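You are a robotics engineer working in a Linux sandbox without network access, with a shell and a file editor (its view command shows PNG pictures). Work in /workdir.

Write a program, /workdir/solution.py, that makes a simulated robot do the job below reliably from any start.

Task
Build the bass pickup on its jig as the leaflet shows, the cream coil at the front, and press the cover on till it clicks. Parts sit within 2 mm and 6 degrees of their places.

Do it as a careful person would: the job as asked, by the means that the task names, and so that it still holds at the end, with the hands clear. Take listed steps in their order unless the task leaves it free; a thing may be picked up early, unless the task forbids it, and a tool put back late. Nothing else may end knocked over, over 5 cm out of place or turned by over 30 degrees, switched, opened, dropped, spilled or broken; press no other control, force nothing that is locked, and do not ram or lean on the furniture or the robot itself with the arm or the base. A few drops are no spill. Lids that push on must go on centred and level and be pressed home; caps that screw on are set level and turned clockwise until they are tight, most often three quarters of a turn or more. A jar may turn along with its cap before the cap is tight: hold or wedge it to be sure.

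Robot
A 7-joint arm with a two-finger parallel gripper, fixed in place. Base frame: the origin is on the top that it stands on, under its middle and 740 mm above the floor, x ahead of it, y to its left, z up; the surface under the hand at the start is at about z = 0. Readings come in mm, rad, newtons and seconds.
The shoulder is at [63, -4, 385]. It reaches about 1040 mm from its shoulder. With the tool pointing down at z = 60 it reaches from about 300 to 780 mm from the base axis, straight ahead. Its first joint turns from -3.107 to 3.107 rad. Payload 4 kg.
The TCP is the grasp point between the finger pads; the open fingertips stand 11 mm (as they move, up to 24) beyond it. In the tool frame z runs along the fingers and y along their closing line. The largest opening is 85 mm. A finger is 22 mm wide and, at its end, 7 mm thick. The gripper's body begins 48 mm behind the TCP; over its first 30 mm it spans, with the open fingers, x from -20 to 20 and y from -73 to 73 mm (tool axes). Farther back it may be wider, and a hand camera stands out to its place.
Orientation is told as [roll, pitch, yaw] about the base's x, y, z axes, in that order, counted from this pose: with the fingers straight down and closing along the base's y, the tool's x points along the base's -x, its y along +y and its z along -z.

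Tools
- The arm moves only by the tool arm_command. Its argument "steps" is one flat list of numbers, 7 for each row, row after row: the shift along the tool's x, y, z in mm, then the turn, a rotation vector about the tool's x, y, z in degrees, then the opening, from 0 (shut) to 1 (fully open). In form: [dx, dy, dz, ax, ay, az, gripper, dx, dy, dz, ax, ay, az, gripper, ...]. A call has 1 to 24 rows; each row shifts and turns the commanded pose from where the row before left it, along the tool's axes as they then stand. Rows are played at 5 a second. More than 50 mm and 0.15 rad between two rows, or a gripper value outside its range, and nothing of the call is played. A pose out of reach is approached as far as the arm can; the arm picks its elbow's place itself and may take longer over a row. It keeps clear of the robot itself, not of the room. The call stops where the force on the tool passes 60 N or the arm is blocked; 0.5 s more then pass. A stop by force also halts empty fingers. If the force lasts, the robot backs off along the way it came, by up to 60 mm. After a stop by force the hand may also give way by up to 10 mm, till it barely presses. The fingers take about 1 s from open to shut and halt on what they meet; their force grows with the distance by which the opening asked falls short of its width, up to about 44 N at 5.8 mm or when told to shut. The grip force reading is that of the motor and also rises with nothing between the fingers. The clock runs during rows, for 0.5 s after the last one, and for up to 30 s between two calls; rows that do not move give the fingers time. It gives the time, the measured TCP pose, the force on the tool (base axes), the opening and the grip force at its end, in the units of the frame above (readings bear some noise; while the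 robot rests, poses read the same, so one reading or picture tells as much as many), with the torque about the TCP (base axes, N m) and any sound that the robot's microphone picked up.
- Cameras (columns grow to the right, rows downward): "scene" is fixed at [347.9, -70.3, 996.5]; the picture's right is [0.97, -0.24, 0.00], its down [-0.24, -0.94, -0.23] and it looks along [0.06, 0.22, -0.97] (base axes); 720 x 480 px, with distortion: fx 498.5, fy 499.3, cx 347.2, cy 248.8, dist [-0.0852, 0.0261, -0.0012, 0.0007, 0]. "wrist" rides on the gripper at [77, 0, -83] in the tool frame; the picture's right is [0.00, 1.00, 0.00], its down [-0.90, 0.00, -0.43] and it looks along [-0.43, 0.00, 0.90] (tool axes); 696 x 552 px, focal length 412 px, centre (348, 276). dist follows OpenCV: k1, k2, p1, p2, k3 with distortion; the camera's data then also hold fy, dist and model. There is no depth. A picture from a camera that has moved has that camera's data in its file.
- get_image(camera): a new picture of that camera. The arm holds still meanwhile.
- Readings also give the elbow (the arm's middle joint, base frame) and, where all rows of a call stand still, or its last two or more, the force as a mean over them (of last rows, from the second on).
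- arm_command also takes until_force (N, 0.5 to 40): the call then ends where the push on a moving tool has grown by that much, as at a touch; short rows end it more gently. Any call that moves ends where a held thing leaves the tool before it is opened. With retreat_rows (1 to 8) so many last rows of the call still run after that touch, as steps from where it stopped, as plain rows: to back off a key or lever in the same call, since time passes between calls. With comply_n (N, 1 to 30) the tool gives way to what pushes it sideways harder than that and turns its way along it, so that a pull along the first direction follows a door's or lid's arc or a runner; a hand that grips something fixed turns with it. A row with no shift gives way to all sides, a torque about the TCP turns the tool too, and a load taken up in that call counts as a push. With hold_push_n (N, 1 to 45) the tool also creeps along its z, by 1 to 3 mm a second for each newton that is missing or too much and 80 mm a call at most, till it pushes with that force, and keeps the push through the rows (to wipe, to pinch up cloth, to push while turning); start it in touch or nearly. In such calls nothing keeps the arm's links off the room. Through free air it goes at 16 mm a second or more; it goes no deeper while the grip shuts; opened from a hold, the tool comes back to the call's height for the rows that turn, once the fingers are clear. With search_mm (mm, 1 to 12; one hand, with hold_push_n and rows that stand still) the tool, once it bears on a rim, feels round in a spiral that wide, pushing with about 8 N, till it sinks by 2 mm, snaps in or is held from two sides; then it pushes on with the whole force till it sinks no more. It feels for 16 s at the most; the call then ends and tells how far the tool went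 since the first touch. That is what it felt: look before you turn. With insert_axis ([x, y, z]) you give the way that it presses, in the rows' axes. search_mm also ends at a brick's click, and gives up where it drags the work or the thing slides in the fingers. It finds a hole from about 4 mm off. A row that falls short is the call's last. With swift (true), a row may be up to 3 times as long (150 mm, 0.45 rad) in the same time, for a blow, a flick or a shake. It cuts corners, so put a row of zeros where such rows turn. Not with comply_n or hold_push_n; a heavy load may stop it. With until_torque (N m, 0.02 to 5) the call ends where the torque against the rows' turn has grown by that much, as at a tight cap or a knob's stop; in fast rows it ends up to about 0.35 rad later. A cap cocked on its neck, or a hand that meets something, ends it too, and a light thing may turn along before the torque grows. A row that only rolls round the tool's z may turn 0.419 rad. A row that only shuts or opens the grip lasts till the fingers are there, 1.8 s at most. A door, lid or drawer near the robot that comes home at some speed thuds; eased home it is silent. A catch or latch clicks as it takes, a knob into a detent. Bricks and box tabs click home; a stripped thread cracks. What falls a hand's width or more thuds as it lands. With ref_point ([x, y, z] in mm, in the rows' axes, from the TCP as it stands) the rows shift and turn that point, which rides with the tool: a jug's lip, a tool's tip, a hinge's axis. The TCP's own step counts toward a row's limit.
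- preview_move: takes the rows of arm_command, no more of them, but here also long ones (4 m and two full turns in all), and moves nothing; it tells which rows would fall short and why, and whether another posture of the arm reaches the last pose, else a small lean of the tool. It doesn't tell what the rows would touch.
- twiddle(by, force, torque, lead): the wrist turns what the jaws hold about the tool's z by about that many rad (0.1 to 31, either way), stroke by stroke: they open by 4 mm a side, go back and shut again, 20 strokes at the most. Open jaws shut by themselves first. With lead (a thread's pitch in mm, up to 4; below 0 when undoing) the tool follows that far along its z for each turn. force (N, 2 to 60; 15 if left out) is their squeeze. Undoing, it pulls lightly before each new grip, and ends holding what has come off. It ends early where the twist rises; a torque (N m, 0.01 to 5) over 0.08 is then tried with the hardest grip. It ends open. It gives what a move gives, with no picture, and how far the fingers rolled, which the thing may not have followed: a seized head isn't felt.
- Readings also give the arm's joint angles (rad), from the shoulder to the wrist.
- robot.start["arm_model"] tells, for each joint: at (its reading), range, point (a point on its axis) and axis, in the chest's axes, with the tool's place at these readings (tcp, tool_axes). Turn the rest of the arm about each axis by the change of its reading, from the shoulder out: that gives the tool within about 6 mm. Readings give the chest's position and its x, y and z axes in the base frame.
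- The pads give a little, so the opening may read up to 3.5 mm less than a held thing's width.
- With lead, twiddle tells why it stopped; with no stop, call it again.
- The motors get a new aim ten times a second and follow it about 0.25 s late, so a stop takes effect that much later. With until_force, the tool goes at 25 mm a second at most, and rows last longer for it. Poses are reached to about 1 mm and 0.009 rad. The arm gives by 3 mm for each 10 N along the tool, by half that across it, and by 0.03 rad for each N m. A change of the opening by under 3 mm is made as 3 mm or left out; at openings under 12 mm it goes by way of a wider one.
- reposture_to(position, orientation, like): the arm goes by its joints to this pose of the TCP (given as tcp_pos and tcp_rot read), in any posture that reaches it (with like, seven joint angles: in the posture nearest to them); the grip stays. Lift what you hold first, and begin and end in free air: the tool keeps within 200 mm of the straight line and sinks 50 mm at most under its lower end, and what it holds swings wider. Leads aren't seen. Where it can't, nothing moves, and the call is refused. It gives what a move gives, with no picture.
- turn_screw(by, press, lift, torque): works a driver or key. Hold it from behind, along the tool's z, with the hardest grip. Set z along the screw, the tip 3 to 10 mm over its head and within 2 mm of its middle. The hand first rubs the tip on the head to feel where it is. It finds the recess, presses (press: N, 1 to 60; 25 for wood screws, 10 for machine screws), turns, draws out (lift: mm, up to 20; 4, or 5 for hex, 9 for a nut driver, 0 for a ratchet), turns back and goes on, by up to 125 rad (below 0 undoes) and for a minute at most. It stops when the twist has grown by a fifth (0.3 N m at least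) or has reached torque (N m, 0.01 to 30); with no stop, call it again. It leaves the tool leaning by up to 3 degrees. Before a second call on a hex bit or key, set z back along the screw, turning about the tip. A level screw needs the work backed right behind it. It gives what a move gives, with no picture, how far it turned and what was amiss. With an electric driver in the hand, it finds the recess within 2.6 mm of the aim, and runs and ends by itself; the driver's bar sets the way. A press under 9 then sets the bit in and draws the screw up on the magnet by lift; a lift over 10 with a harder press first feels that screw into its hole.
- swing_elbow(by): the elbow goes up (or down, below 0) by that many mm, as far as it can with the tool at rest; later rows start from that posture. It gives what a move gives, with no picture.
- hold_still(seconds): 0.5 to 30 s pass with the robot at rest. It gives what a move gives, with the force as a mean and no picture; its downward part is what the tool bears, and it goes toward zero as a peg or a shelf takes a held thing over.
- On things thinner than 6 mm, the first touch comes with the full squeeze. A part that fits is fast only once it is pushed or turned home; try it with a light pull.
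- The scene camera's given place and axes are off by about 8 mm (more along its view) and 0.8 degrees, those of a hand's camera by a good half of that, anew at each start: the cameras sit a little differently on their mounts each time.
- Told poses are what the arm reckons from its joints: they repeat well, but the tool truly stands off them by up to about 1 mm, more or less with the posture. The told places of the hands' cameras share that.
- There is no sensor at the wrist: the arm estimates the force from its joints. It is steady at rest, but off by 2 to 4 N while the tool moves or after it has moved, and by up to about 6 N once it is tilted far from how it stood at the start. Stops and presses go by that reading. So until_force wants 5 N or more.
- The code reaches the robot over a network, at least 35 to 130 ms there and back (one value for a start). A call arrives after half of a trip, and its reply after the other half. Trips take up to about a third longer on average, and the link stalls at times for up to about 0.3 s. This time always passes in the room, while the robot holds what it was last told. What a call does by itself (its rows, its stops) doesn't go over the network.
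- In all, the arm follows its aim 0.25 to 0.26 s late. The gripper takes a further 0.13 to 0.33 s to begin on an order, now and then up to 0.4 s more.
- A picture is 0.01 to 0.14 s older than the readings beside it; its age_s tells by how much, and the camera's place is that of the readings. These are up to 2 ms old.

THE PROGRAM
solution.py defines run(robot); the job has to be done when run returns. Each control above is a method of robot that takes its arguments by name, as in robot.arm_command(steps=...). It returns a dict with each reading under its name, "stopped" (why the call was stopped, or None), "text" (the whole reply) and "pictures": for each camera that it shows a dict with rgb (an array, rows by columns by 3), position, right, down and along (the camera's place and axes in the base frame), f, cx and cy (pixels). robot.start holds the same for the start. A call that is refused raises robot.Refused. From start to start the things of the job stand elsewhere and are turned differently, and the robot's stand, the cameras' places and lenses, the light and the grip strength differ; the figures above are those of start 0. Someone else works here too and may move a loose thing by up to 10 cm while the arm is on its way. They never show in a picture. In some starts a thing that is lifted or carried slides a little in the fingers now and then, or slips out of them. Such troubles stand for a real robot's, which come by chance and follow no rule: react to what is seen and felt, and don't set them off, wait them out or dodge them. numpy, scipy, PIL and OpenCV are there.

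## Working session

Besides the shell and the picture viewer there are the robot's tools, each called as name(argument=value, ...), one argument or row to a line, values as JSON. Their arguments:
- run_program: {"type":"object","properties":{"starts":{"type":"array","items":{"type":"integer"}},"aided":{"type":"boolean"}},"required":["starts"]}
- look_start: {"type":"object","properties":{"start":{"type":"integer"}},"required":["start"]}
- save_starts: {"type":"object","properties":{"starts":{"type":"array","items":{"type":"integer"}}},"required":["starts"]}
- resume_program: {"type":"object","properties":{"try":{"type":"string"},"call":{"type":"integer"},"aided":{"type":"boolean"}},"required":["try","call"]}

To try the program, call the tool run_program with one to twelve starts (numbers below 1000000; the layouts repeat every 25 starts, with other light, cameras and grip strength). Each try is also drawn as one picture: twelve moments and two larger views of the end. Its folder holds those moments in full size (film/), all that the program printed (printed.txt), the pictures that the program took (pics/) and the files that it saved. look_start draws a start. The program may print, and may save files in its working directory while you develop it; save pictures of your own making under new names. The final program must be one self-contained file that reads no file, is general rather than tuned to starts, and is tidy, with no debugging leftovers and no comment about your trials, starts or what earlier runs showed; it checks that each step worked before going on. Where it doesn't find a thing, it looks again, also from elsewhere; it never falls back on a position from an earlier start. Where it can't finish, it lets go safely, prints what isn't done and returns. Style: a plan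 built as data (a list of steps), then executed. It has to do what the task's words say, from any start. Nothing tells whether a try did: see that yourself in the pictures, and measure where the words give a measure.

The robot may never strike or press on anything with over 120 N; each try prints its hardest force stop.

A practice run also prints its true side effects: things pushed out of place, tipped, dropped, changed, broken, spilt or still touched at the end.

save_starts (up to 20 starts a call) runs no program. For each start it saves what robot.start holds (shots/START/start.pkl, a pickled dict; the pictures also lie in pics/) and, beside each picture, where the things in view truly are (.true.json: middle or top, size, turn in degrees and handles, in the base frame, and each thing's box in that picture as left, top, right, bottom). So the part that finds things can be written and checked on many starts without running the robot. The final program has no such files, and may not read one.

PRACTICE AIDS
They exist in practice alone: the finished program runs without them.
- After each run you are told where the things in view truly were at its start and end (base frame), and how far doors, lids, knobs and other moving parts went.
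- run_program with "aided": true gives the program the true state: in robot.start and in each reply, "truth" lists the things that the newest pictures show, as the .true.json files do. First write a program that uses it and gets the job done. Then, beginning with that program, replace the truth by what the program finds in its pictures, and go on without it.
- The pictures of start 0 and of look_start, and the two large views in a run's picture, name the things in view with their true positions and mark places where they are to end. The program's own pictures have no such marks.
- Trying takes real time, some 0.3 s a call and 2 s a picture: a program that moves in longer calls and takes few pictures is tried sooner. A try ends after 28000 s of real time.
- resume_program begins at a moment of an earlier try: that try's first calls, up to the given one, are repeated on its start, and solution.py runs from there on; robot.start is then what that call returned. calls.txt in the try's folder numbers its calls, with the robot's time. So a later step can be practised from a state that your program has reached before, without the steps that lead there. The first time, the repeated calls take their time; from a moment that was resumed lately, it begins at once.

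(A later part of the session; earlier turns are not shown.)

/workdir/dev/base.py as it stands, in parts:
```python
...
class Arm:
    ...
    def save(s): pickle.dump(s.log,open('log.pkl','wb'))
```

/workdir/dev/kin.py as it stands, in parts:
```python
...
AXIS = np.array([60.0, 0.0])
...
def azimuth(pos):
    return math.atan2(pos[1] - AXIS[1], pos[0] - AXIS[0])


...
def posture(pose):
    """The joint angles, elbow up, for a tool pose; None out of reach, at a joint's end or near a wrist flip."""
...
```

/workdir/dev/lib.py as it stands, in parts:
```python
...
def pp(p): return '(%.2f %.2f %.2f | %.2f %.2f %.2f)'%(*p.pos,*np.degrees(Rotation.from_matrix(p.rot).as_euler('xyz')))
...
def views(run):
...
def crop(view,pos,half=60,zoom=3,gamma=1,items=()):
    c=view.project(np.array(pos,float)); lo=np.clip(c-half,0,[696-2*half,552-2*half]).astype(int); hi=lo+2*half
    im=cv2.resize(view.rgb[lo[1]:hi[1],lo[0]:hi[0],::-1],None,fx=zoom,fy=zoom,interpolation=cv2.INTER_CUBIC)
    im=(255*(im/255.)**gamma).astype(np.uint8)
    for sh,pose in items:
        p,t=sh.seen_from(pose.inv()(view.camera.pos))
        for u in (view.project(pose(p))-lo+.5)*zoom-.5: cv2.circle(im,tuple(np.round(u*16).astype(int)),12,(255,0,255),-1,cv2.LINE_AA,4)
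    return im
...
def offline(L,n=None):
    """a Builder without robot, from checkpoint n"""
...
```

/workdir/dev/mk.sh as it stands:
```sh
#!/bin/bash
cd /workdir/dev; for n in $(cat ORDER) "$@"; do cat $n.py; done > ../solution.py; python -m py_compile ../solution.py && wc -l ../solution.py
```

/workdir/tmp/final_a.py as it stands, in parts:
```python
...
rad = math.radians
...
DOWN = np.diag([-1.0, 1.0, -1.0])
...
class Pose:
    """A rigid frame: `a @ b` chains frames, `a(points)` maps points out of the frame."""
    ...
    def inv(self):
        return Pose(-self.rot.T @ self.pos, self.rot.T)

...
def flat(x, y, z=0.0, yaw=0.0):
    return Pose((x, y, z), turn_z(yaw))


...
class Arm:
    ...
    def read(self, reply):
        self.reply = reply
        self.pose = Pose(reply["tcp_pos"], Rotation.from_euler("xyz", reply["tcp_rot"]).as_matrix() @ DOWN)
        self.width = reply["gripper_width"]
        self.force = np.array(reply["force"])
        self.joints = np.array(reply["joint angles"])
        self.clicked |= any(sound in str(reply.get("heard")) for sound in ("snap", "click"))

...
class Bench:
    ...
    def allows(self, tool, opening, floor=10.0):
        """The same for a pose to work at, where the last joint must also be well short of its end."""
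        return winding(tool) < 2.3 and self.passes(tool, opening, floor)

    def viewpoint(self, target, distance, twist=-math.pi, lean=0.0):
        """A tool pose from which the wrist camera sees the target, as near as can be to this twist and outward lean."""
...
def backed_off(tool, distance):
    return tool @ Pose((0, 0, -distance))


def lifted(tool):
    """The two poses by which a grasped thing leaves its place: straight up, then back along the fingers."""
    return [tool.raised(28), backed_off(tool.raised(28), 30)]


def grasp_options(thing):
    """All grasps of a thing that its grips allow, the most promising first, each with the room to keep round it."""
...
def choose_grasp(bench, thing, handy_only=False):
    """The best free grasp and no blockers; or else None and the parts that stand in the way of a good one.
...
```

View /workdir/runs/038_start209/film.png

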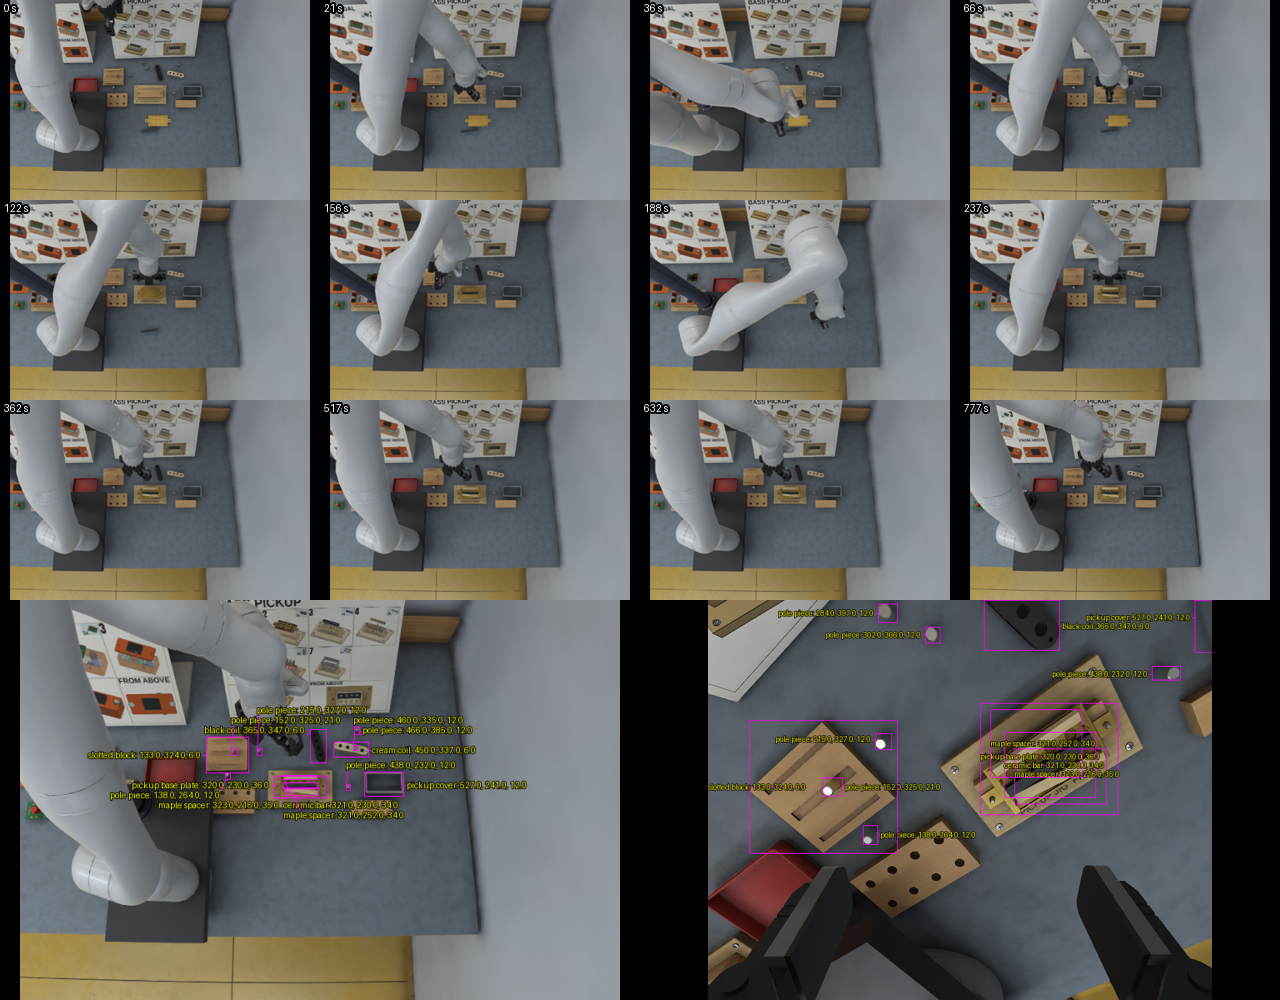

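```bash
cd /workdir; awk '{printf "%s:%s%s ", $1, $2, ($4=="get_image"?"P":"")} END{print ""}' runs/038_start209/calls.txt | cut -c600-; ls runs/038_start209/pics | grep png | tr '\n' ' ' | sed 's/_wrist.png//g'; cat runs/038_start209/pics/$(ls runs/038_start209/pics | grep json | tail -1); cat dev/lib.py | head -80
```

```text
 71:156.4P 72:160.4 73:162.6 74:164.2 75:166.5 76:166.6P 77:171.2 78:174.0 79:177.8 80:180.1 81:180.2P 82:184.1 83:186.3 84:187.9 85:190.1 86:192.4 87:192.5P 88:194.6 89:199.1 90:202.7 91:206.4 92:206.5P 93:210.7 94:210.8P 95:214.6 96:216.8 97:218.5 98:220.7 99:223.1 100:223.3P 101:225.2 102:229.6 103:233.7 104:237.3 105:237.4P 106:241.2 107:241.3P 108:243.2 109:245.7 110:245.8P 111:247.7 112:247.8P 113:249.7 114:249.8P 115:251.7 116:251.9P 117:283.1 118:284.9 119:285.1P 120:286.9 121:287.1P 122:288.9 123:289.0P 124:290.9 125:291.0P 126:322.4 127:324.2 128:324.4P 129:326.2 130:326.4P 131:328.2 132:328.3P 133:330.2 134:330.3P 135:361.6 136:363.4 137:363.5P 138:365.4 139:365.5P 140:367.4 141:367.6P 142:369.5 143:369.6P 144:400.8 145:402.7 146:402.8P 147:404.7 148:404.9P 149:406.8 150:407.0P 151:408.8 152:408.9P 153:440.2 154:442.0 155:442.1P 156:444.0 157:444.1P 158:446.0 159:446.1P 160:448.0 161:448.1P 162:479.4 163:481.2 164:481.3P 165:483.1 166:483.2P 167:485.1 168:485.2P 169:487.1 170:487.2P 171:516.7 172:518.5 173:518.7P 174:520.5 175:520.6P 176:522.5 177:522.6P 178:524.5 179:524.6P 180:552.9 181:554.8 182:554.9P 183:557.0 184:557.1P 185:559.2 186:559.3P 187:561.2 188:561.3P 189:592.5 190:594.4 191:594.5P 192:596.4 193:596.5P 194:598.4 195:598.5P 196:600.4 197:600.6P 198:631.8 199:633.7 200:633.8P 201:635.7 202:635.8P 203:637.6 204:637.8P 205:639.6 206:639.8P 207:671.0 208:672.9 209:673.0P 210:674.9 211:675.0P 212:676.9 213:677.0P 214:678.9 215:679.0P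 216:710.3 217:712.1 218:712.2P 219:714.1 220:714.2P 221:716.1 222:716.2P 223:718.1 224:718.3P 225:749.5 226:751.4 227:751.5P 228:753.4 229:753.5P 230:755.4 231:755.5P 232:757.4 233:757.5P 234:777.0 
000_scene.png 000 001_scene.png 004 006 009 011 014 016 019 021 024 026 029 031 033 036 038 040 043 045 047 056 063 070 072 080 086 089 095 101 108 114 117 124 130 132 135 137 139 142 146 148 150 152 156 158 160 162 166 168 170 172 176 178 180 182 186 188 190 192 196 198 200 202 206 208 210 212 216 218 220 222 226 228 230 232 236 238 240 242 246 248 250 252 256 258 260 262 266 268 270 272 {"position": [309.7, 341.9, 247.6], "right": [0.8053, -0.593, 0.0043], "down": [-0.536, -0.7249, 0.4326], "along": [-0.2534, -0.3505, -0.9016], "f": 412.1, "cx": 348.0, "cy": 276.0, "age_s": 0.04}import pickle,sys,time,json,glob,os
MODS=open('/workdir/dev/ORDER').read().split()
exec(compile(''.join(open(f'/workdir/dev/{n}.py').read() for n in MODS),'/workdir/tmp/all.py','exec'))
open('/workdir/tmp/all.py','w').write(''.join(open(f'/workdir/dev/{n}.py').read() for n in MODS))
np.set_printoptions(precision=2,suppress=True,linewidth=170)
def trace(*a): print(*a)
def overlay(view,items,zoom=2,pad=25,gamma=1,full=False):
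    pts=[];
    for sh,pose in items:
        p,t=sh.seen_from(pose.inv()(view.camera.pos)); p=pose(p); pts.append(view.project(p[view.shows(p)]))
    uv=np.vstack(pts) if pts else np.zeros((0,2))
    if full or not len(uv): lo=np.array([0,0]); hi=np.array([696,552])
    else: lo=np.maximum(uv.min(0)-pad,0).astype(int); hi=(uv.max(0)+pad).astype(int)
    im=cv2.resize(view.rgb[lo[1]:hi[1],lo[0]:hi[0],::-1],None,fx=zoom,fy=zoom,interpolation=cv2.INTER_CUBIC)
    im=(255*(im/255.)**gamma).astype(np.uint8)
    for u in (uv-lo+.5)*zoom-.5: cv2.circle(im,tuple(np.round(u*16).astype(int)),14 if zoom>1.5 else 8,(255,0,255),-1,cv2.LINE_AA,4)
    return im
def sheet(ims,cols,out='/workdir/tmp/a.png'):
    h=max(i.shape[0] for i in ims);w=max(i.shape[1] for i in ims)
    ims=[cv2.copyMakeBorder(i,0,h-i.shape[0],0,w-i.shape[1],0) for i in ims]
    while len(ims)%cols: ims.append(np.zeros_like(ims[0]))
    cv2.imwrite(out,np.vstack([np.hstack(ims[i:i+cols]) for i in range(0,len(ims),cols)]))
def pp(p): return '(%.2f %.2f %.2f | %.2f %.2f %.2f)'%(*p.pos,*np.degrees(Rotation.from_matrix(p.rot).as_euler('xyz')))
def tool_of(r): return Pose(r["tcp_pos"], Rotation.from_euler("xyz", r["tcp_rot"]).as_matrix() @ DOWN)
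def views(run):
    run=f'/workdir/runs/{run}' if os.path.isdir(f'/workdir/runs/{run}') else glob.glob(f'/workdir/runs/{run}*')[0]
    L=pickle.load(open(run+'/log.pkl','rb')); m=Pose(*L[-1]['mount'])
    old=np.linalg.norm(m.pos)<50
    V=[View(l['pic'],tool_of(l['reply']),CAMERA@m if old else m,l['reply']['gripper_width']) for l in L]
    if old:
        g=pickle.load(open(sorted(glob.glob(run+'/state_*.pkl'))[0],'rb'))['jig']
        jig,m,sc=calibrate(Pose(*g),CAMERA@m,[v for v in V[:19] if v.shows(g[0][None])[0]])
        for v in V: v.camera=v.tool@m
        L[0]['jig']=jig; L[0]['score']=sc
    else: L[0]['jig']=Pose(*pickle.load(open(sorted(glob.glob(run+'/state_*.pkl'))[0],'rb'))['jig'])
    L[0]['run']=run; L[0]['mount']=m
    return V,L
def state(L,n=None):
    f=sorted(glob.glob(L[0]['run']+'/state_*.pkl'),key=lambda p:int(p.split('_')[-1][:-4]))
    return pickle.load(open(f[0] if n is None else L[0]['run']+f'/state_{n}.pkl','rb'))
def crop(view,pos,half=60,zoom=3,gamma=1,items=()):
    c=view.project(np.array(pos,float)); lo=np.clip(c-half,0,[696-2*half,552-2*half]).astype(int); hi=lo+2*half
    im=cv2.resize(view.rgb[lo[1]:hi[1],lo[0]:hi[0],::-1],None,fx=zoom,fy=zoom,interpolation=cv2.INTER_CUBIC)
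    im=(255*(im/255.)**gamma).astype(np.uint8)
    for sh,pose in items:
        p,t=sh.seen_from(pose.inv()(view.camera.pos))
        for u in (view.project(pose(p))-lo+.5)*zoom-.5: cv2.circle(im,tuple(np.round(u*16).astype(int)),12,(255,0,255),-1,cv2.LINE_AA,4)
    return im
def truth(l,*names): return [(t['name'],t['centre'],t.get('turn'),t.get('size')) for t in l['truth'] or [] if any(n in t['name'] for n in names)]
def P6(x,y,z,a,b,c): return Pose((x,y,z),Rotation.from_euler('xyz',[a,b,c],degrees=True).as_matrix())
def offline(L,n=None):
    """a Builder without robot, from checkpoint n"""
    s=state(L,n); b=Builder.__new__(Builder); b.bench=Bench(); P=lambda p: None if p is None else Pose(*p)
    T=lambda ts:[Thing(KINDS.get(n) or Kind("jig",JIG,WOOD),P(p)) for n,p in ts]
    b.bench.jig,b.bench.leaflet,b.bench.hue=P(s['jig']),P(s['leaflet']),s['hue']; b.bench.leaflet_half=222; b.empty_spots=[]; b.perches={}
    b.bench.loose,b.bench.built=T(s['loose']),T(s['built'])
    d=L[0]['jig']@b.bench.built[0].pose.inv()
    for t in b.bench.things: t.pose=d@t.pose
    b.bench.jig=flat(*L[0]['jig'].pos,L[0]['jig'].yaw)
    return b,PLAN[s['step']],s
def events(L,word):
    pic=ck=None
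    for line in open(L[0]['run']+'/trace.txt'):
        if line.startswith('  pic'): pic=int(line.split()[1])
        if line.startswith('  ckpt'): ck=int(line.split()[1])
        if line.startswith(word): yield pic,ck,line.strip()
```

```bash
cd /workdir; python - <<'EOF'
from PIL import Image, ImageDraw
d='/workdir/runs/038_start209/pics/'
ns=['095','101','108','114','117','124','130','132','137']
W=Image.new('RGB',(420*3,340*3))
for i,n in enumerate(ns):
    im=Image.open(d+n+'_wrist.png').crop((138,130,558,470))
    ImageDraw.Draw(im).text((5,5),n,fill='yellow')
    W.paste(im,(420*(i%3),340*(i//3)))
W.save('/workdir/tmp/a.png')
EOF
```

```text
(no output)
```

View /workdir/tmp/a.png

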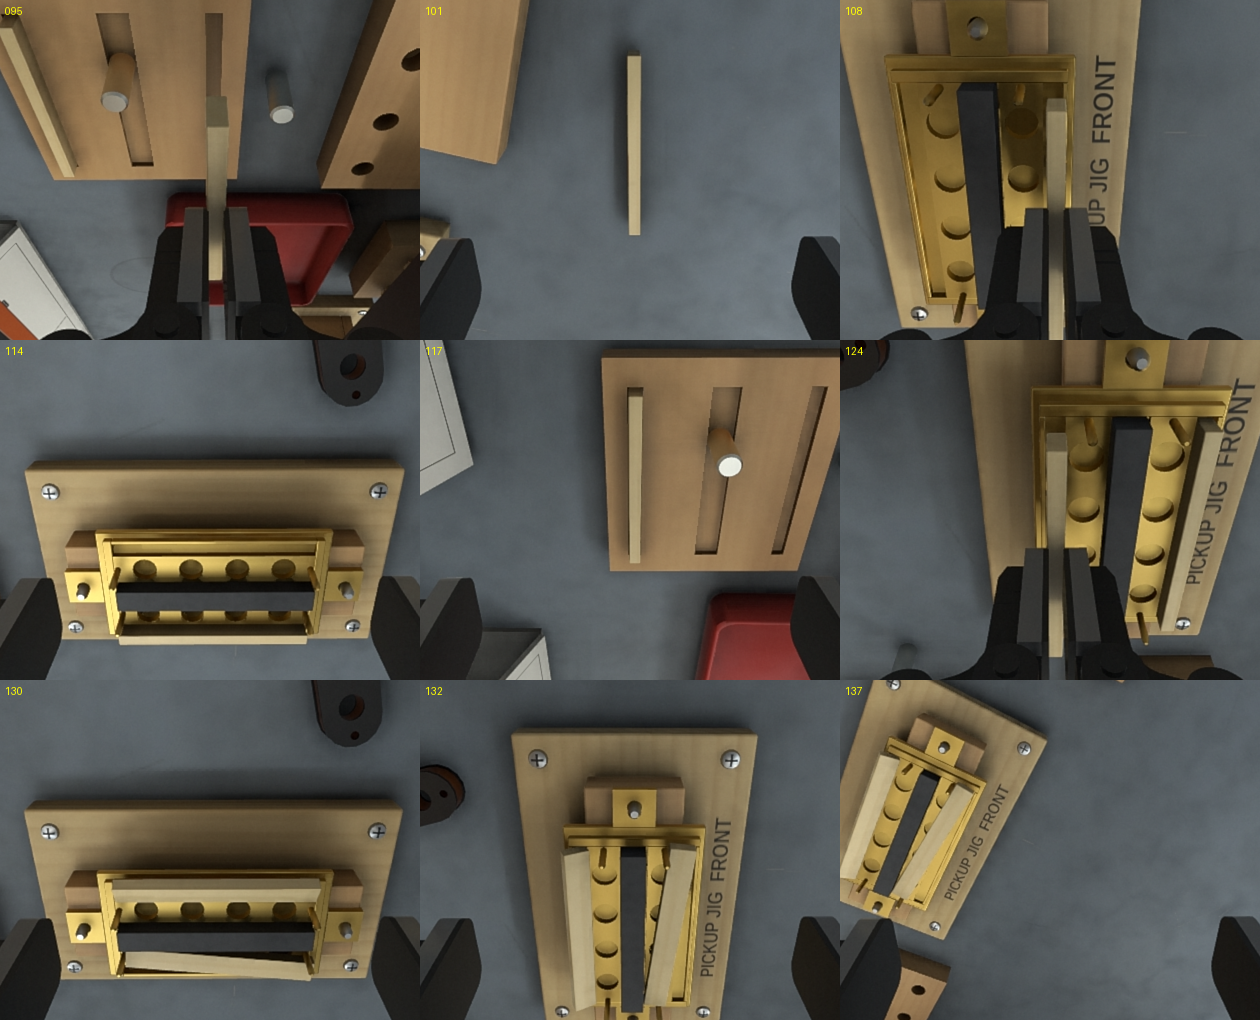

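```bash
cd /workdir; cat > dev/x5.py <<'EOF'
TRIES = 3  #dbg
PLAN = PLAN[:5]  #dbg
EOF
dev/mk.sh x5; grep -h "tucked" runs/030_*/trace.txt runs/027_*/trace.txt | sed 's/  tucked//' | awk 'NR%3!=1' | head -48 | paste - - | sed 's/  */ /g'
```

```text
1798 ../solution.py
 [ 0.11 -0.84 0.63] [-1.8 0.2 7. ]	 [0.84 0.47 0.11] [0. 1.3 7.4]
 [-0.95 -0.5 0.05] [-3.2 2.7 7.7]	 [ 0.65 -0.83 -0.27] [0.5 1.5 8.3]
 [-0.1 -1.17 -0.21] [-4. 1.2 7.3]	 [ 1.33 0.46 -0.18] [-1.5 2.6 5.9]
 [-0.23 -0.35 0.25] [-4.1 0. 8.1]	 [ 1.55 -0.04 -0.18] [-0.4 1.6 6. ]
 [ 0.46 -0.82 0.16] [-0.8 -1.3 11.6]	 [ 0.69 0.91 -0.45] [-0.6 2.5 6.7]
 [-0.31 -0.69 -0.02] [-1.8 -0.6 5.8]	 [ 0.85 0.12 -0.16] [-0.5 -0.2 4.8]
 [ 0.09 -1.42 0.24] [-1.4 -2.3 8.3]	 [-0.22 0.72 -0.09] [-1.7 -0.3 9.2]
 [-0.53 -0.21 0.12] [-1.9 0.2 4.2]	 [ 1.69 -0.49 0.22] [-0.7 1.2 6.1]
 [ 0.06 -1.12 -0.05] [-1.9 -0.2 6. ]	 [0.66 0.15 0.17] [-1.2 2.3 3. ]
 [ 0.14 -0.93 0.11] [-3.2 0. 6.3]	 [1.06 0.06 0.4 ] [2.1 1.2 5.1]
 [-0.36 -0.45 0.39] [-2.5 -3.7 7.1]	 [0.94 0.17 0.03] [-2.4 -0.3 5.1]
 [-0.23 -0.49 0.36] [-3.1 1.8 6.7]	 [ 0.28 1.23 -0.19] [0.7 1.8 4.9]
 [ 0.7 -0.59 -0.59] [-0.9 -2.1 7.1]	 [ 0.89 1.13 -0.01] [-2.2 0. 9.1]
 [-1.06 0.12 -0.92] [-0.9 2. 8.4]	 [ 1.2 -0.6 -0.2] [ 1.3 -1. 7.8]
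 [-0.11 -1.41 0.31] [-2.5 -1.9 5.7]	 [ 1.46 -0.18 0.44] [-1.2 1.6 7.2]
 [ 0.97 -0.65 0.14] [-0.2 -2.5 10.7]	 [ 0.81 1.24 -0.07] [-0.3 1.5 10.1]
 [-0.28 -0.68 0.09] [-3.3 -1. 6.3]	 [ 0.61 -0.09 -0.25] [-0.5 0.5 5. ]
 [-0.2 -0.5 0.05] [-2.9 0.4 6.3]	 [ 1.16 -0.17 -0.07] [0.2 2.4 8.9]
 [ 0.02 -1.31 -0.32] [-1.1 -1.1 5.2]	 [ 0.94 0.04 -0.22] [1.8 2.2 3.5]
 [ 0.15 -1.32 0.2 ] [-0.9 0. 6.5]	 [ 1.01 0.01 -0.28] [3.6 0.7 3.3]
 [ 0.21 -0.75 -0.05] [-1.5 -0.3 5.7]	 [0.69 0.5 0.27] [0.4 3.6 6.3]
 [-0.48 0.01 -0.16] [-1.9 -1.1 10. ]	 [ 1.17 0.01 -0.1 ] [1.4 1.2 6.1]
 [-1.22 -0.46 -0.24] [-4.6 2.8 7.3]	 [ 1.25 -1.02 -0.01] [0.3 3.1 7.2]
```

run_program(
  starts=[206,209],
  aided=true,
)

```text
start 206: the program ran to its end; ended at 335 s after 158 calls; force stops 0; side effects: none; picture: runs/039_start206/film.png
truly, at the start (base frame, mm): pickup base plate middle [548.0, -458.0, 26.0], turned 176.0 degrees; ceramic bar middle [477.0, -351.0, 5.0], turned 7.0 degrees; maple spacer middle [519.0, -120.0, 14.0], turned -42.0 degrees; cream coil middle [863.0, -378.0, 6.0], turned 114.0 degrees; maple spacer middle [564.0, -69.0, 14.0], turned -42.0 degrees; black coil middle [645.0, -198.0, 6.0], turned -37.0 degrees; pole piece middle [728.0, -204.0, 12.0], turned -154.0 degrees; pole piece middle [439.0, -314.0, 12.0], turned 138.0 degrees; pole piece middle [817.0, -289.0, 12.0], turned 105.0 degrees; pole piece middle [497.0, -277.0, 12.0], turned -173.0 degrees; pole piece middle [465.0, -120.0, 12.0], turned 163.0 degrees; pole piece middle [641.0, -140.0, 12.0], turned 35.0 degrees; pole piece middle [682.0, -357.0, 12.0], turned 111.0 degrees; pole piece middle [701.0, -256.0, 12.0], turned 31.0 degrees; pickup cover middle [746.0, -401.0, 12.0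], turned -43.0 degrees; slotted block middle [542.0, -95.0, 6.0], turned -42.0 degrees
truly, at the end (base frame, mm): pickup base plate middle [602.0, -276.0, 36.0], turned -45.0 degrees; ceramic bar middle [602.0, -276.0, 34.0], turned -45.0 degrees; maple spacer middle [587.0, -290.0, 34.0], turned -45.0 degrees; cream coil middle [594.0, -284.0, 45.0], turned 135.0 degrees; maple spacer middle [617.0, -261.0, 34.0], turned -45.0 degrees; black coil middle [645.0, -198.0, 6.0], turned -37.0 degrees; pole piece middle [728.0, -204.0, 12.0], turned -154.0 degrees; pole piece middle [439.0, -314.0, 12.0], turned 138.0 degrees; pole piece middle [817.0, -289.0, 12.0], turned 105.0 degrees; pole piece middle [497.0, -277.0, 12.0], turned -173.0 degrees; pole piece middle [465.0, -120.0, 12.0], turned 163.0 degrees; pole piece middle [641.0, -140.0, 12.0], turned 35.0 degrees; pole piece middle [682.0, -357.0, 12.0], turned 111.0 degrees; pole piece middle [701.0, -256.0, 12.0], turned 31.0 degrees; pickup cover middle [746.0, -401.0, 12.0], turned -43.0 degrees; slotted block middle [542.0, -95.0, 6.0], turned -42.0 degrees
The pickup is built.

start 209: the program ran to its end; ended at 287 s after 129 calls; force stops 0; side effects: none; picture: runs/039_start209/film.png
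truly, at the start (base frame, mm): pickup base plate middle [359.0, 99.0, 10.0], turned 180.0 degrees; ceramic bar middle [317.0, 51.0, 5.0], turned 7.0 degrees; maple spacer middle [134.0, 290.0, 14.0], turned 1.0 degrees; cream coil middle [450.0, 337.0, 6.0], turned -13.0 degrees; maple spacer middle [132.0, 358.0, 14.0], turned 1.0 degrees; black coil middle [365.0, 347.0, 6.0], turned -75.0 degrees; pole piece middle [284.0, 397.0, 12.0], turned 38.0 degrees; pole piece middle [152.0, 325.0, 21.0], turned 65.0 degrees; pole piece middle [302.0, 366.0, 12.0], turned -47.0 degrees; pole piece middle [438.0, 232.0, 12.0], turned 142.0 degrees; pole piece middle [466.0, 385.0, 12.0], turned -102.0 degrees; pole piece middle [138.0, 264.0, 12.0], turned -81.0 degrees; pole piece middle [460.0, 335.0, 12.0], turned -42.0 degrees; pole piece middle [215.0, 327.0, 12.0], turned -135.0 degrees; pickup cover middle [527.0, 241.0, 12.0], turned 0.0 degrees; leaflet middle [342.0, 530.0, 133.0], turned 2.0 degrees
truly, at the end (base frame, mm): pickup base plate middle [320.0, 230.0, 36.0], turned 180.0 degrees; ceramic bar middle [321.0, 230.0, 34.0], turned 0.0 degrees; maple spacer middle [320.0, 209.0, 34.0], turned 0.0 degrees; cream coil middle [320.0, 219.0, 45.0], turned 0.0 degrees; maple spacer middle [321.0, 251.0, 34.0], turned 0.0 degrees; black coil middle [365.0, 347.0, 6.0], turned -75.0 degrees; pole piece middle [152.0, 324.0, 21.0], turned 65.0 degrees; pole piece middle [302.0, 366.0, 12.0], turned -47.0 degrees; pole piece middle [438.0, 232.0, 12.0], turned 142.0 degrees; pole piece middle [466.0, 385.0, 12.0], turned -102.0 degrees; pole piece middle [138.0, 264.0, 12.0], turned -81.0 degrees; pole piece middle [540.0, 330.0, 12.0], turned -48.0 degrees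; pole piece middle [215.0, 327.0, 12.0], turned -135.0 degrees; pickup cover middle [527.0, 241.0, 12.0], turned 0.0 degrees; pole block middle [144.0, 200.0, 8.0], turned 0.0 degrees; plate block middle [495.0, 180.0, 8.0], turned 0.0 degrees
The pickup is built.
```

```bash
cd /workdir; cat > solution.py <<'EOF'
def run(robot):
    s = robot.start
    print({k: s[k] for k in ('tcp_pos', 'tcp_rot', 'force', 'torque', 'gripper_width', 'stopped')})
    r = robot.get_image(camera='wrist')
    for t in r['truth']:
        if any(n in t['name'] for n in ('spacer', 'base plate', 'bar')): print({k: v for k, v in t.items() if k not in ('box', 'size')})
EOF
```

```text
(no output)
```

resume_program(
  try="038_start209",
  call=102,
  aided=true,
)

```text
start 209: the program ran to its end; ended at 230 s after 1 calls; force stops 0; side effects: hb spacer1 is still touched; picture: runs/040_start209/film.png
truly, at the start (base frame, mm): pickup base plate middle [359.0, 99.0, 10.0], turned 180.0 degrees; ceramic bar middle [317.0, 51.0, 5.0], turned 7.0 degrees; maple spacer middle [134.0, 290.0, 14.0], turned 1.0 degrees; cream coil middle [450.0, 337.0, 6.0], turned -13.0 degrees; maple spacer middle [132.0, 358.0, 14.0], turned 1.0 degrees; black coil middle [365.0, 347.0, 6.0], turned -75.0 degrees; pole piece middle [284.0, 397.0, 12.0], turned 38.0 degrees; pole piece middle [152.0, 325.0, 21.0], turned 65.0 degrees; pole piece middle [302.0, 366.0, 12.0], turned -47.0 degrees; pole piece middle [438.0, 232.0, 12.0], turned 142.0 degrees; pole piece middle [466.0, 385.0, 12.0], turned -102.0 degrees; pole piece middle [138.0, 264.0, 12.0], turned -81.0 degrees; pole piece middle [460.0, 335.0, 12.0], turned -42.0 degrees; pole piece middle [215.0, 327.0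, 12.0], turned -135.0 degrees; pickup cover middle [527.0, 241.0, 12.0], turned 0.0 degrees; leaflet middle [342.0, 530.0, 133.0], turned 2.0 degrees
truly, at the end (base frame, mm): pickup base plate middle [320.0, 232.0, 40.0], turned 180.0 degrees; ceramic bar middle [320.0, 232.0, 39.0], turned 0.0 degrees; maple spacer middle [322.0, 218.0, 43.0], turned -6.0 degrees; cream coil middle [450.0, 337.0, 6.0], turned -13.0 degrees; maple spacer middle [321.0, 253.0, 33.0], turned 0.0 degrees; black coil middle [365.0, 347.0, 6.0], turned -75.0 degrees; pole piece middle [284.0, 397.0, 12.0], turned 38.0 degrees; pole piece middle [152.0, 325.0, 21.0], turned 65.0 degrees; pole piece middle [302.0, 366.0, 12.0], turned -47.0 degrees; pole piece middle [438.0, 232.0, 12.0], turned 142.0 degrees; pole piece middle [466.0, 385.0, 12.0], turned -102.0 degrees; pole piece middle [138.0, 264.0, 12.0], turned -81.0 degrees; pole piece middle [460.0, 335.0, 12.0], turned -42.0 degrees; pole piece middle [215.0, 327.0, 12.0], turned -135.0 degrees; pickup cover middle [527.0, 241.0, 12.0], turned 0.0 degrees; plate block middle [495.0, 180.0, 8.0], turned 0.0 degrees
{'tcp_pos': [324.6, 254.0, 60.8], 'tcp_rot': [-0.012, -0.139, -3.136], 'force': [-1.7, 5.8, 9.9], 'torque': [-0.13, -0.38, 0.1], 'gripper_width': 0.0, 'stopped': None}
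{'name': 'pickup base plate', 'centre': [320.0, 232.0, 40.0], 'yaw': 180.0, 'tilt': 14, 'foot_top_z': [24.0, 56.0]}
{'name': 'ceramic bar', 'centre': [320.0, 232.0, 39.0], 'yaw': 0.0, 'tilt': 14, 'foot_top_z': [32.0, 45.0]}
{'name': 'maple spacer', 'centre': [322.0, 218.0, 43.0], 'yaw': -6.0, 'tilt': 76, 'foot_top_z': [38.0, 47.0]}
{'name': 'maple spacer', 'centre': [321.0, 253.0, 33.0], 'yaw': 0.0, 'tilt': 85, 'foot_top_z': [30.0, 36.0]}
```

resume_program(
  try="038_start209",
  call=101,
  aided=true,
)

```text
start 209: the program ran to its end; ended at 225 s after 1 calls; force stops 0; side effects: hb spacer1 is still touched; picture: runs/041_start209/film.png
truly, at the start (base frame, mm): pickup base plate middle [359.0, 99.0, 10.0], turned 180.0 degrees; ceramic bar middle [317.0, 51.0, 5.0], turned 7.0 degrees; maple spacer middle [134.0, 290.0, 14.0], turned 1.0 degrees; cream coil middle [450.0, 337.0, 6.0], turned -13.0 degrees; maple spacer middle [132.0, 358.0, 14.0], turned 1.0 degrees; black coil middle [365.0, 347.0, 6.0], turned -75.0 degrees; pole piece middle [284.0, 397.0, 12.0], turned 38.0 degrees; pole piece middle [152.0, 325.0, 21.0], turned 65.0 degrees; pole piece middle [302.0, 366.0, 12.0], turned -47.0 degrees; pole piece middle [438.0, 232.0, 12.0], turned 142.0 degrees; pole piece middle [466.0, 385.0, 12.0], turned -102.0 degrees; pole piece middle [138.0, 264.0, 12.0], turned -81.0 degrees; pole piece middle [460.0, 335.0, 12.0], turned -42.0 degrees; pole piece middle [215.0, 327.0, 12.0], turned -135.0 degrees; pickup cover middle [527.0, 241.0, 12.0], turned 0.0 degrees; leaflet middle [342.0, 530.0, 133.0], turned 2.0 degrees
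truly, at the end (base frame, mm): pickup base plate middle [320.0, 230.0, 36.0], turned 180.0 degrees; ceramic bar middle [320.0, 231.0, 34.0], turned 0.0 degrees; maple spacer middle [319.0, 210.0, 34.0], turned 0.0 degrees; cream coil middle [450.0, 337.0, 6.0], turned -13.0 degrees; maple spacer middle [319.0, 252.0, 41.0], turned -1.0 degrees; black coil middle [365.0, 347.0, 6.0], turned -75.0 degrees; pole piece middle [284.0, 397.0, 12.0], turned 38.0 degrees; pole piece middle [152.0, 325.0, 21.0], turned 65.0 degrees; pole piece middle [302.0, 366.0, 12.0], turned -47.0 degrees; pole piece middle [438.0, 232.0, 12.0], turned 142.0 degrees; pole piece middle [466.0, 385.0, 12.0], turned -102.0 degrees; pole piece middle [138.0, 264.0, 12.0], turned -81.0 degrees; pole piece middle [460.0, 335.0, 12.0], turned -42.0 degrees; pole piece middle [215.0, 327.0, 12.0], turned -135.0 degrees; pickup cover middle [527.0, 241.0, 12.0], turned 0.0 degrees; pole block middle [144.0, 200.0, 8.0], turned 0.0 degrees
{'tcp_pos': [322.8, 259.0, 66.9], 'tcp_rot': [0.285, -0.188, 3.091], 'force': [-1.9, 1.1, 3.2], 'torque': [0.28, -0.1, 0.3], 'gripper_width': 4.9, 'stopped': None}
{'name': 'pickup base plate', 'centre': [320.0, 230.0, 36.0], 'yaw': 180.0, 'tilt': 0, 'foot_top_z': [26.0, 45.0]}
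{'name': 'ceramic bar', 'centre': [320.0, 231.0, 34.0], 'yaw': 0.0, 'tilt': 0, 'foot_top_z': [29.0, 39.0]}
{'name': 'maple spacer', 'centre': [319.0, 210.0, 34.0], 'yaw': 0.0, 'tilt': 0, 'foot_top_z': [29.0, 39.0]}
{'name': 'maple spacer', 'centre': [319.0, 252.0, 41.0], 'yaw': -1.0, 'tilt': 17, 'foot_top_z': [34.0, 49.0]}
```

```bash
cd /workdir; sed -n 1,22p dev/kin.py; awk '{printf "%s:%s%s ", $1, $2, ($4=="get_image"?"P":"")} END{print ""}' runs/038_start206/calls.txt | cut -c1000-1700; cat > tmp/q.py <<'EOF'
exec(open('/workdir/dev/lib.py').read())
V,L=views('039_start206')
b,step,s=offline(L,None)
bench=b.bench
coil=[t for t in bench.loose if t.kind.name=='cream coil'][0]
coil.pose=flat(931,-372,0,rad(117))
print(bench.jig.inv()(coil.pose.pos), pp(bench.jig.inv()@bench.leaflet), np.linalg.norm(coil.pose.pos[:2]-AXIS), math.degrees(azimuth(coil.pose.pos)))
print(choose_grasp(bench,coil))
for d in (260,290):
    t=bench.viewpoint(coil.pose.pos,d); print(t and pp(t@Pose(rot=DOWN)))
import collections
c=collections.Counter()
for _,m,sk,g in grasp_options(coil):
    c[tuple((posture(p) is not None, bench.allows(p,g.opening)) for p in [g.tool,backed_off(g.tool,55)]+lifted(g.tool))]+=1
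for k,v in c.items(): print(k,v)
EOF
python tmp/q.py
```

```text
# ---------------------------------------------------------------- the arm's build

AXIS = np.array([60.0, 0.0])
SHOULDER_HEIGHT, UPPER_ARM, FOREARM, HAND = 385.0, 420.8, 314.4, 309.5
WRIST_SPAN = (256.0, 727.0)
WRIST_BENT = 0.22
FULL_OPENING, NARROW, EMPTY = 85.0, 12.5, 0.5
CAMERA = Pose((77.0, 0.0, -83.0), np.array([[0, 1, 0], [-0.9024, 0, -0.4309], [-0.4309, 0, 0.9024]]).T)


def block(hx, hy, top, foot=0.0, x=0.0, y=0.0):
    """A box as its low and high corner."""
    return (x - hx, y - hy, foot), (x + hx, y + hy, top)


def corners_of(boxes):
    return np.array([[(x, y, z) for x in box[:, 0] for y in box[:, 1] for z in box[:, 2]] for box in np.array(boxes)])


def skin_of(boxes, pitch):
13:242.9 114:243.0P 115:244.8 116:244.9P 117:253.8 118:255.8 119:255.9P 120:258.2 121:258.3P 122:260.4 123:260.5P 124:262.3 125:262.4P 126:267.6 127:269.5 128:269.6P 129:271.8 130:271.9P 131:274.1 132:274.2P 133:276.0 134:276.1P 135:281.7 136:283.5 137:283.6P 138:285.9 139:286.0P 140:288.1 141:288.2P 142:290.1 143:290.2P 144:295.6 145:297.4 146:297.5P 147:299.7 148:299.8P 149:301.9 150:302.0P 151:303.9 152:304.0P 153:309.4 154:311.2 155:311.3P 156:313.6 157:313.7P 158:315.8 159:315.9P 160:317.8 161:317.9P 162:323.8 163:325.8 164:325.9P 165:328.1 166:328.2P 167:330.3 168:330.4P 169:332.3 170:332.4P 171:338.1 172:339.9 173:340.1P 174:342.5 175:342.6P 176:344.7 177:344.8P 178:346.6 179:346.7P 18
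[301.25 165.04   0.1 ] (78.00 180.08 0.10 | 0.00 0.00 4.10) 947.1140374843992 -23.127099906686972
(None, [])
(844.69 -335.14 134.87 | 0.00 36.00 156.87)
(836.16 -331.50 163.40 | 0.00 36.00 156.87)
((False, False), (False, False), (False, False), (False, False)) 4182
((False, False), (True, True), (False, False), (True, True)) 31
((False, False), (True, True), (False, False), (False, False)) 24
((False, False), (False, False), (True, True), (True, True)) 3
((False, np.False_), (True, np.False_), (False, np.False_), (True, np.False_)) 33
((False, np.False_), (True, np.False_), (False, np.False_), (False, np.False_)) 24
((False, False), (True, np.False_), (False, False), (True, True)) 2
((False, False), (False, False), (False, False), (True, True)) 12
((True, np.False_), (False, False), (True, True), (False, False)) 14
((False, np.False_), (False, np.False_), (True, np.False_), (True, np.False_)) 3
((False, False), (True, True), (True, True), (True, True)) 3
((True, True), (False, False), (True, True), (False, False)) 4
((True, np.False_), (False, np.False_), (True, np.False_), (False, np.False_)) 18
((False, np.False_), (False, np.False_), (False, np.False_), (True, np.False_)) 12
((False, np.False_), (True, np.False_), (True, np.False_), (True, np.False_)) 3
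```

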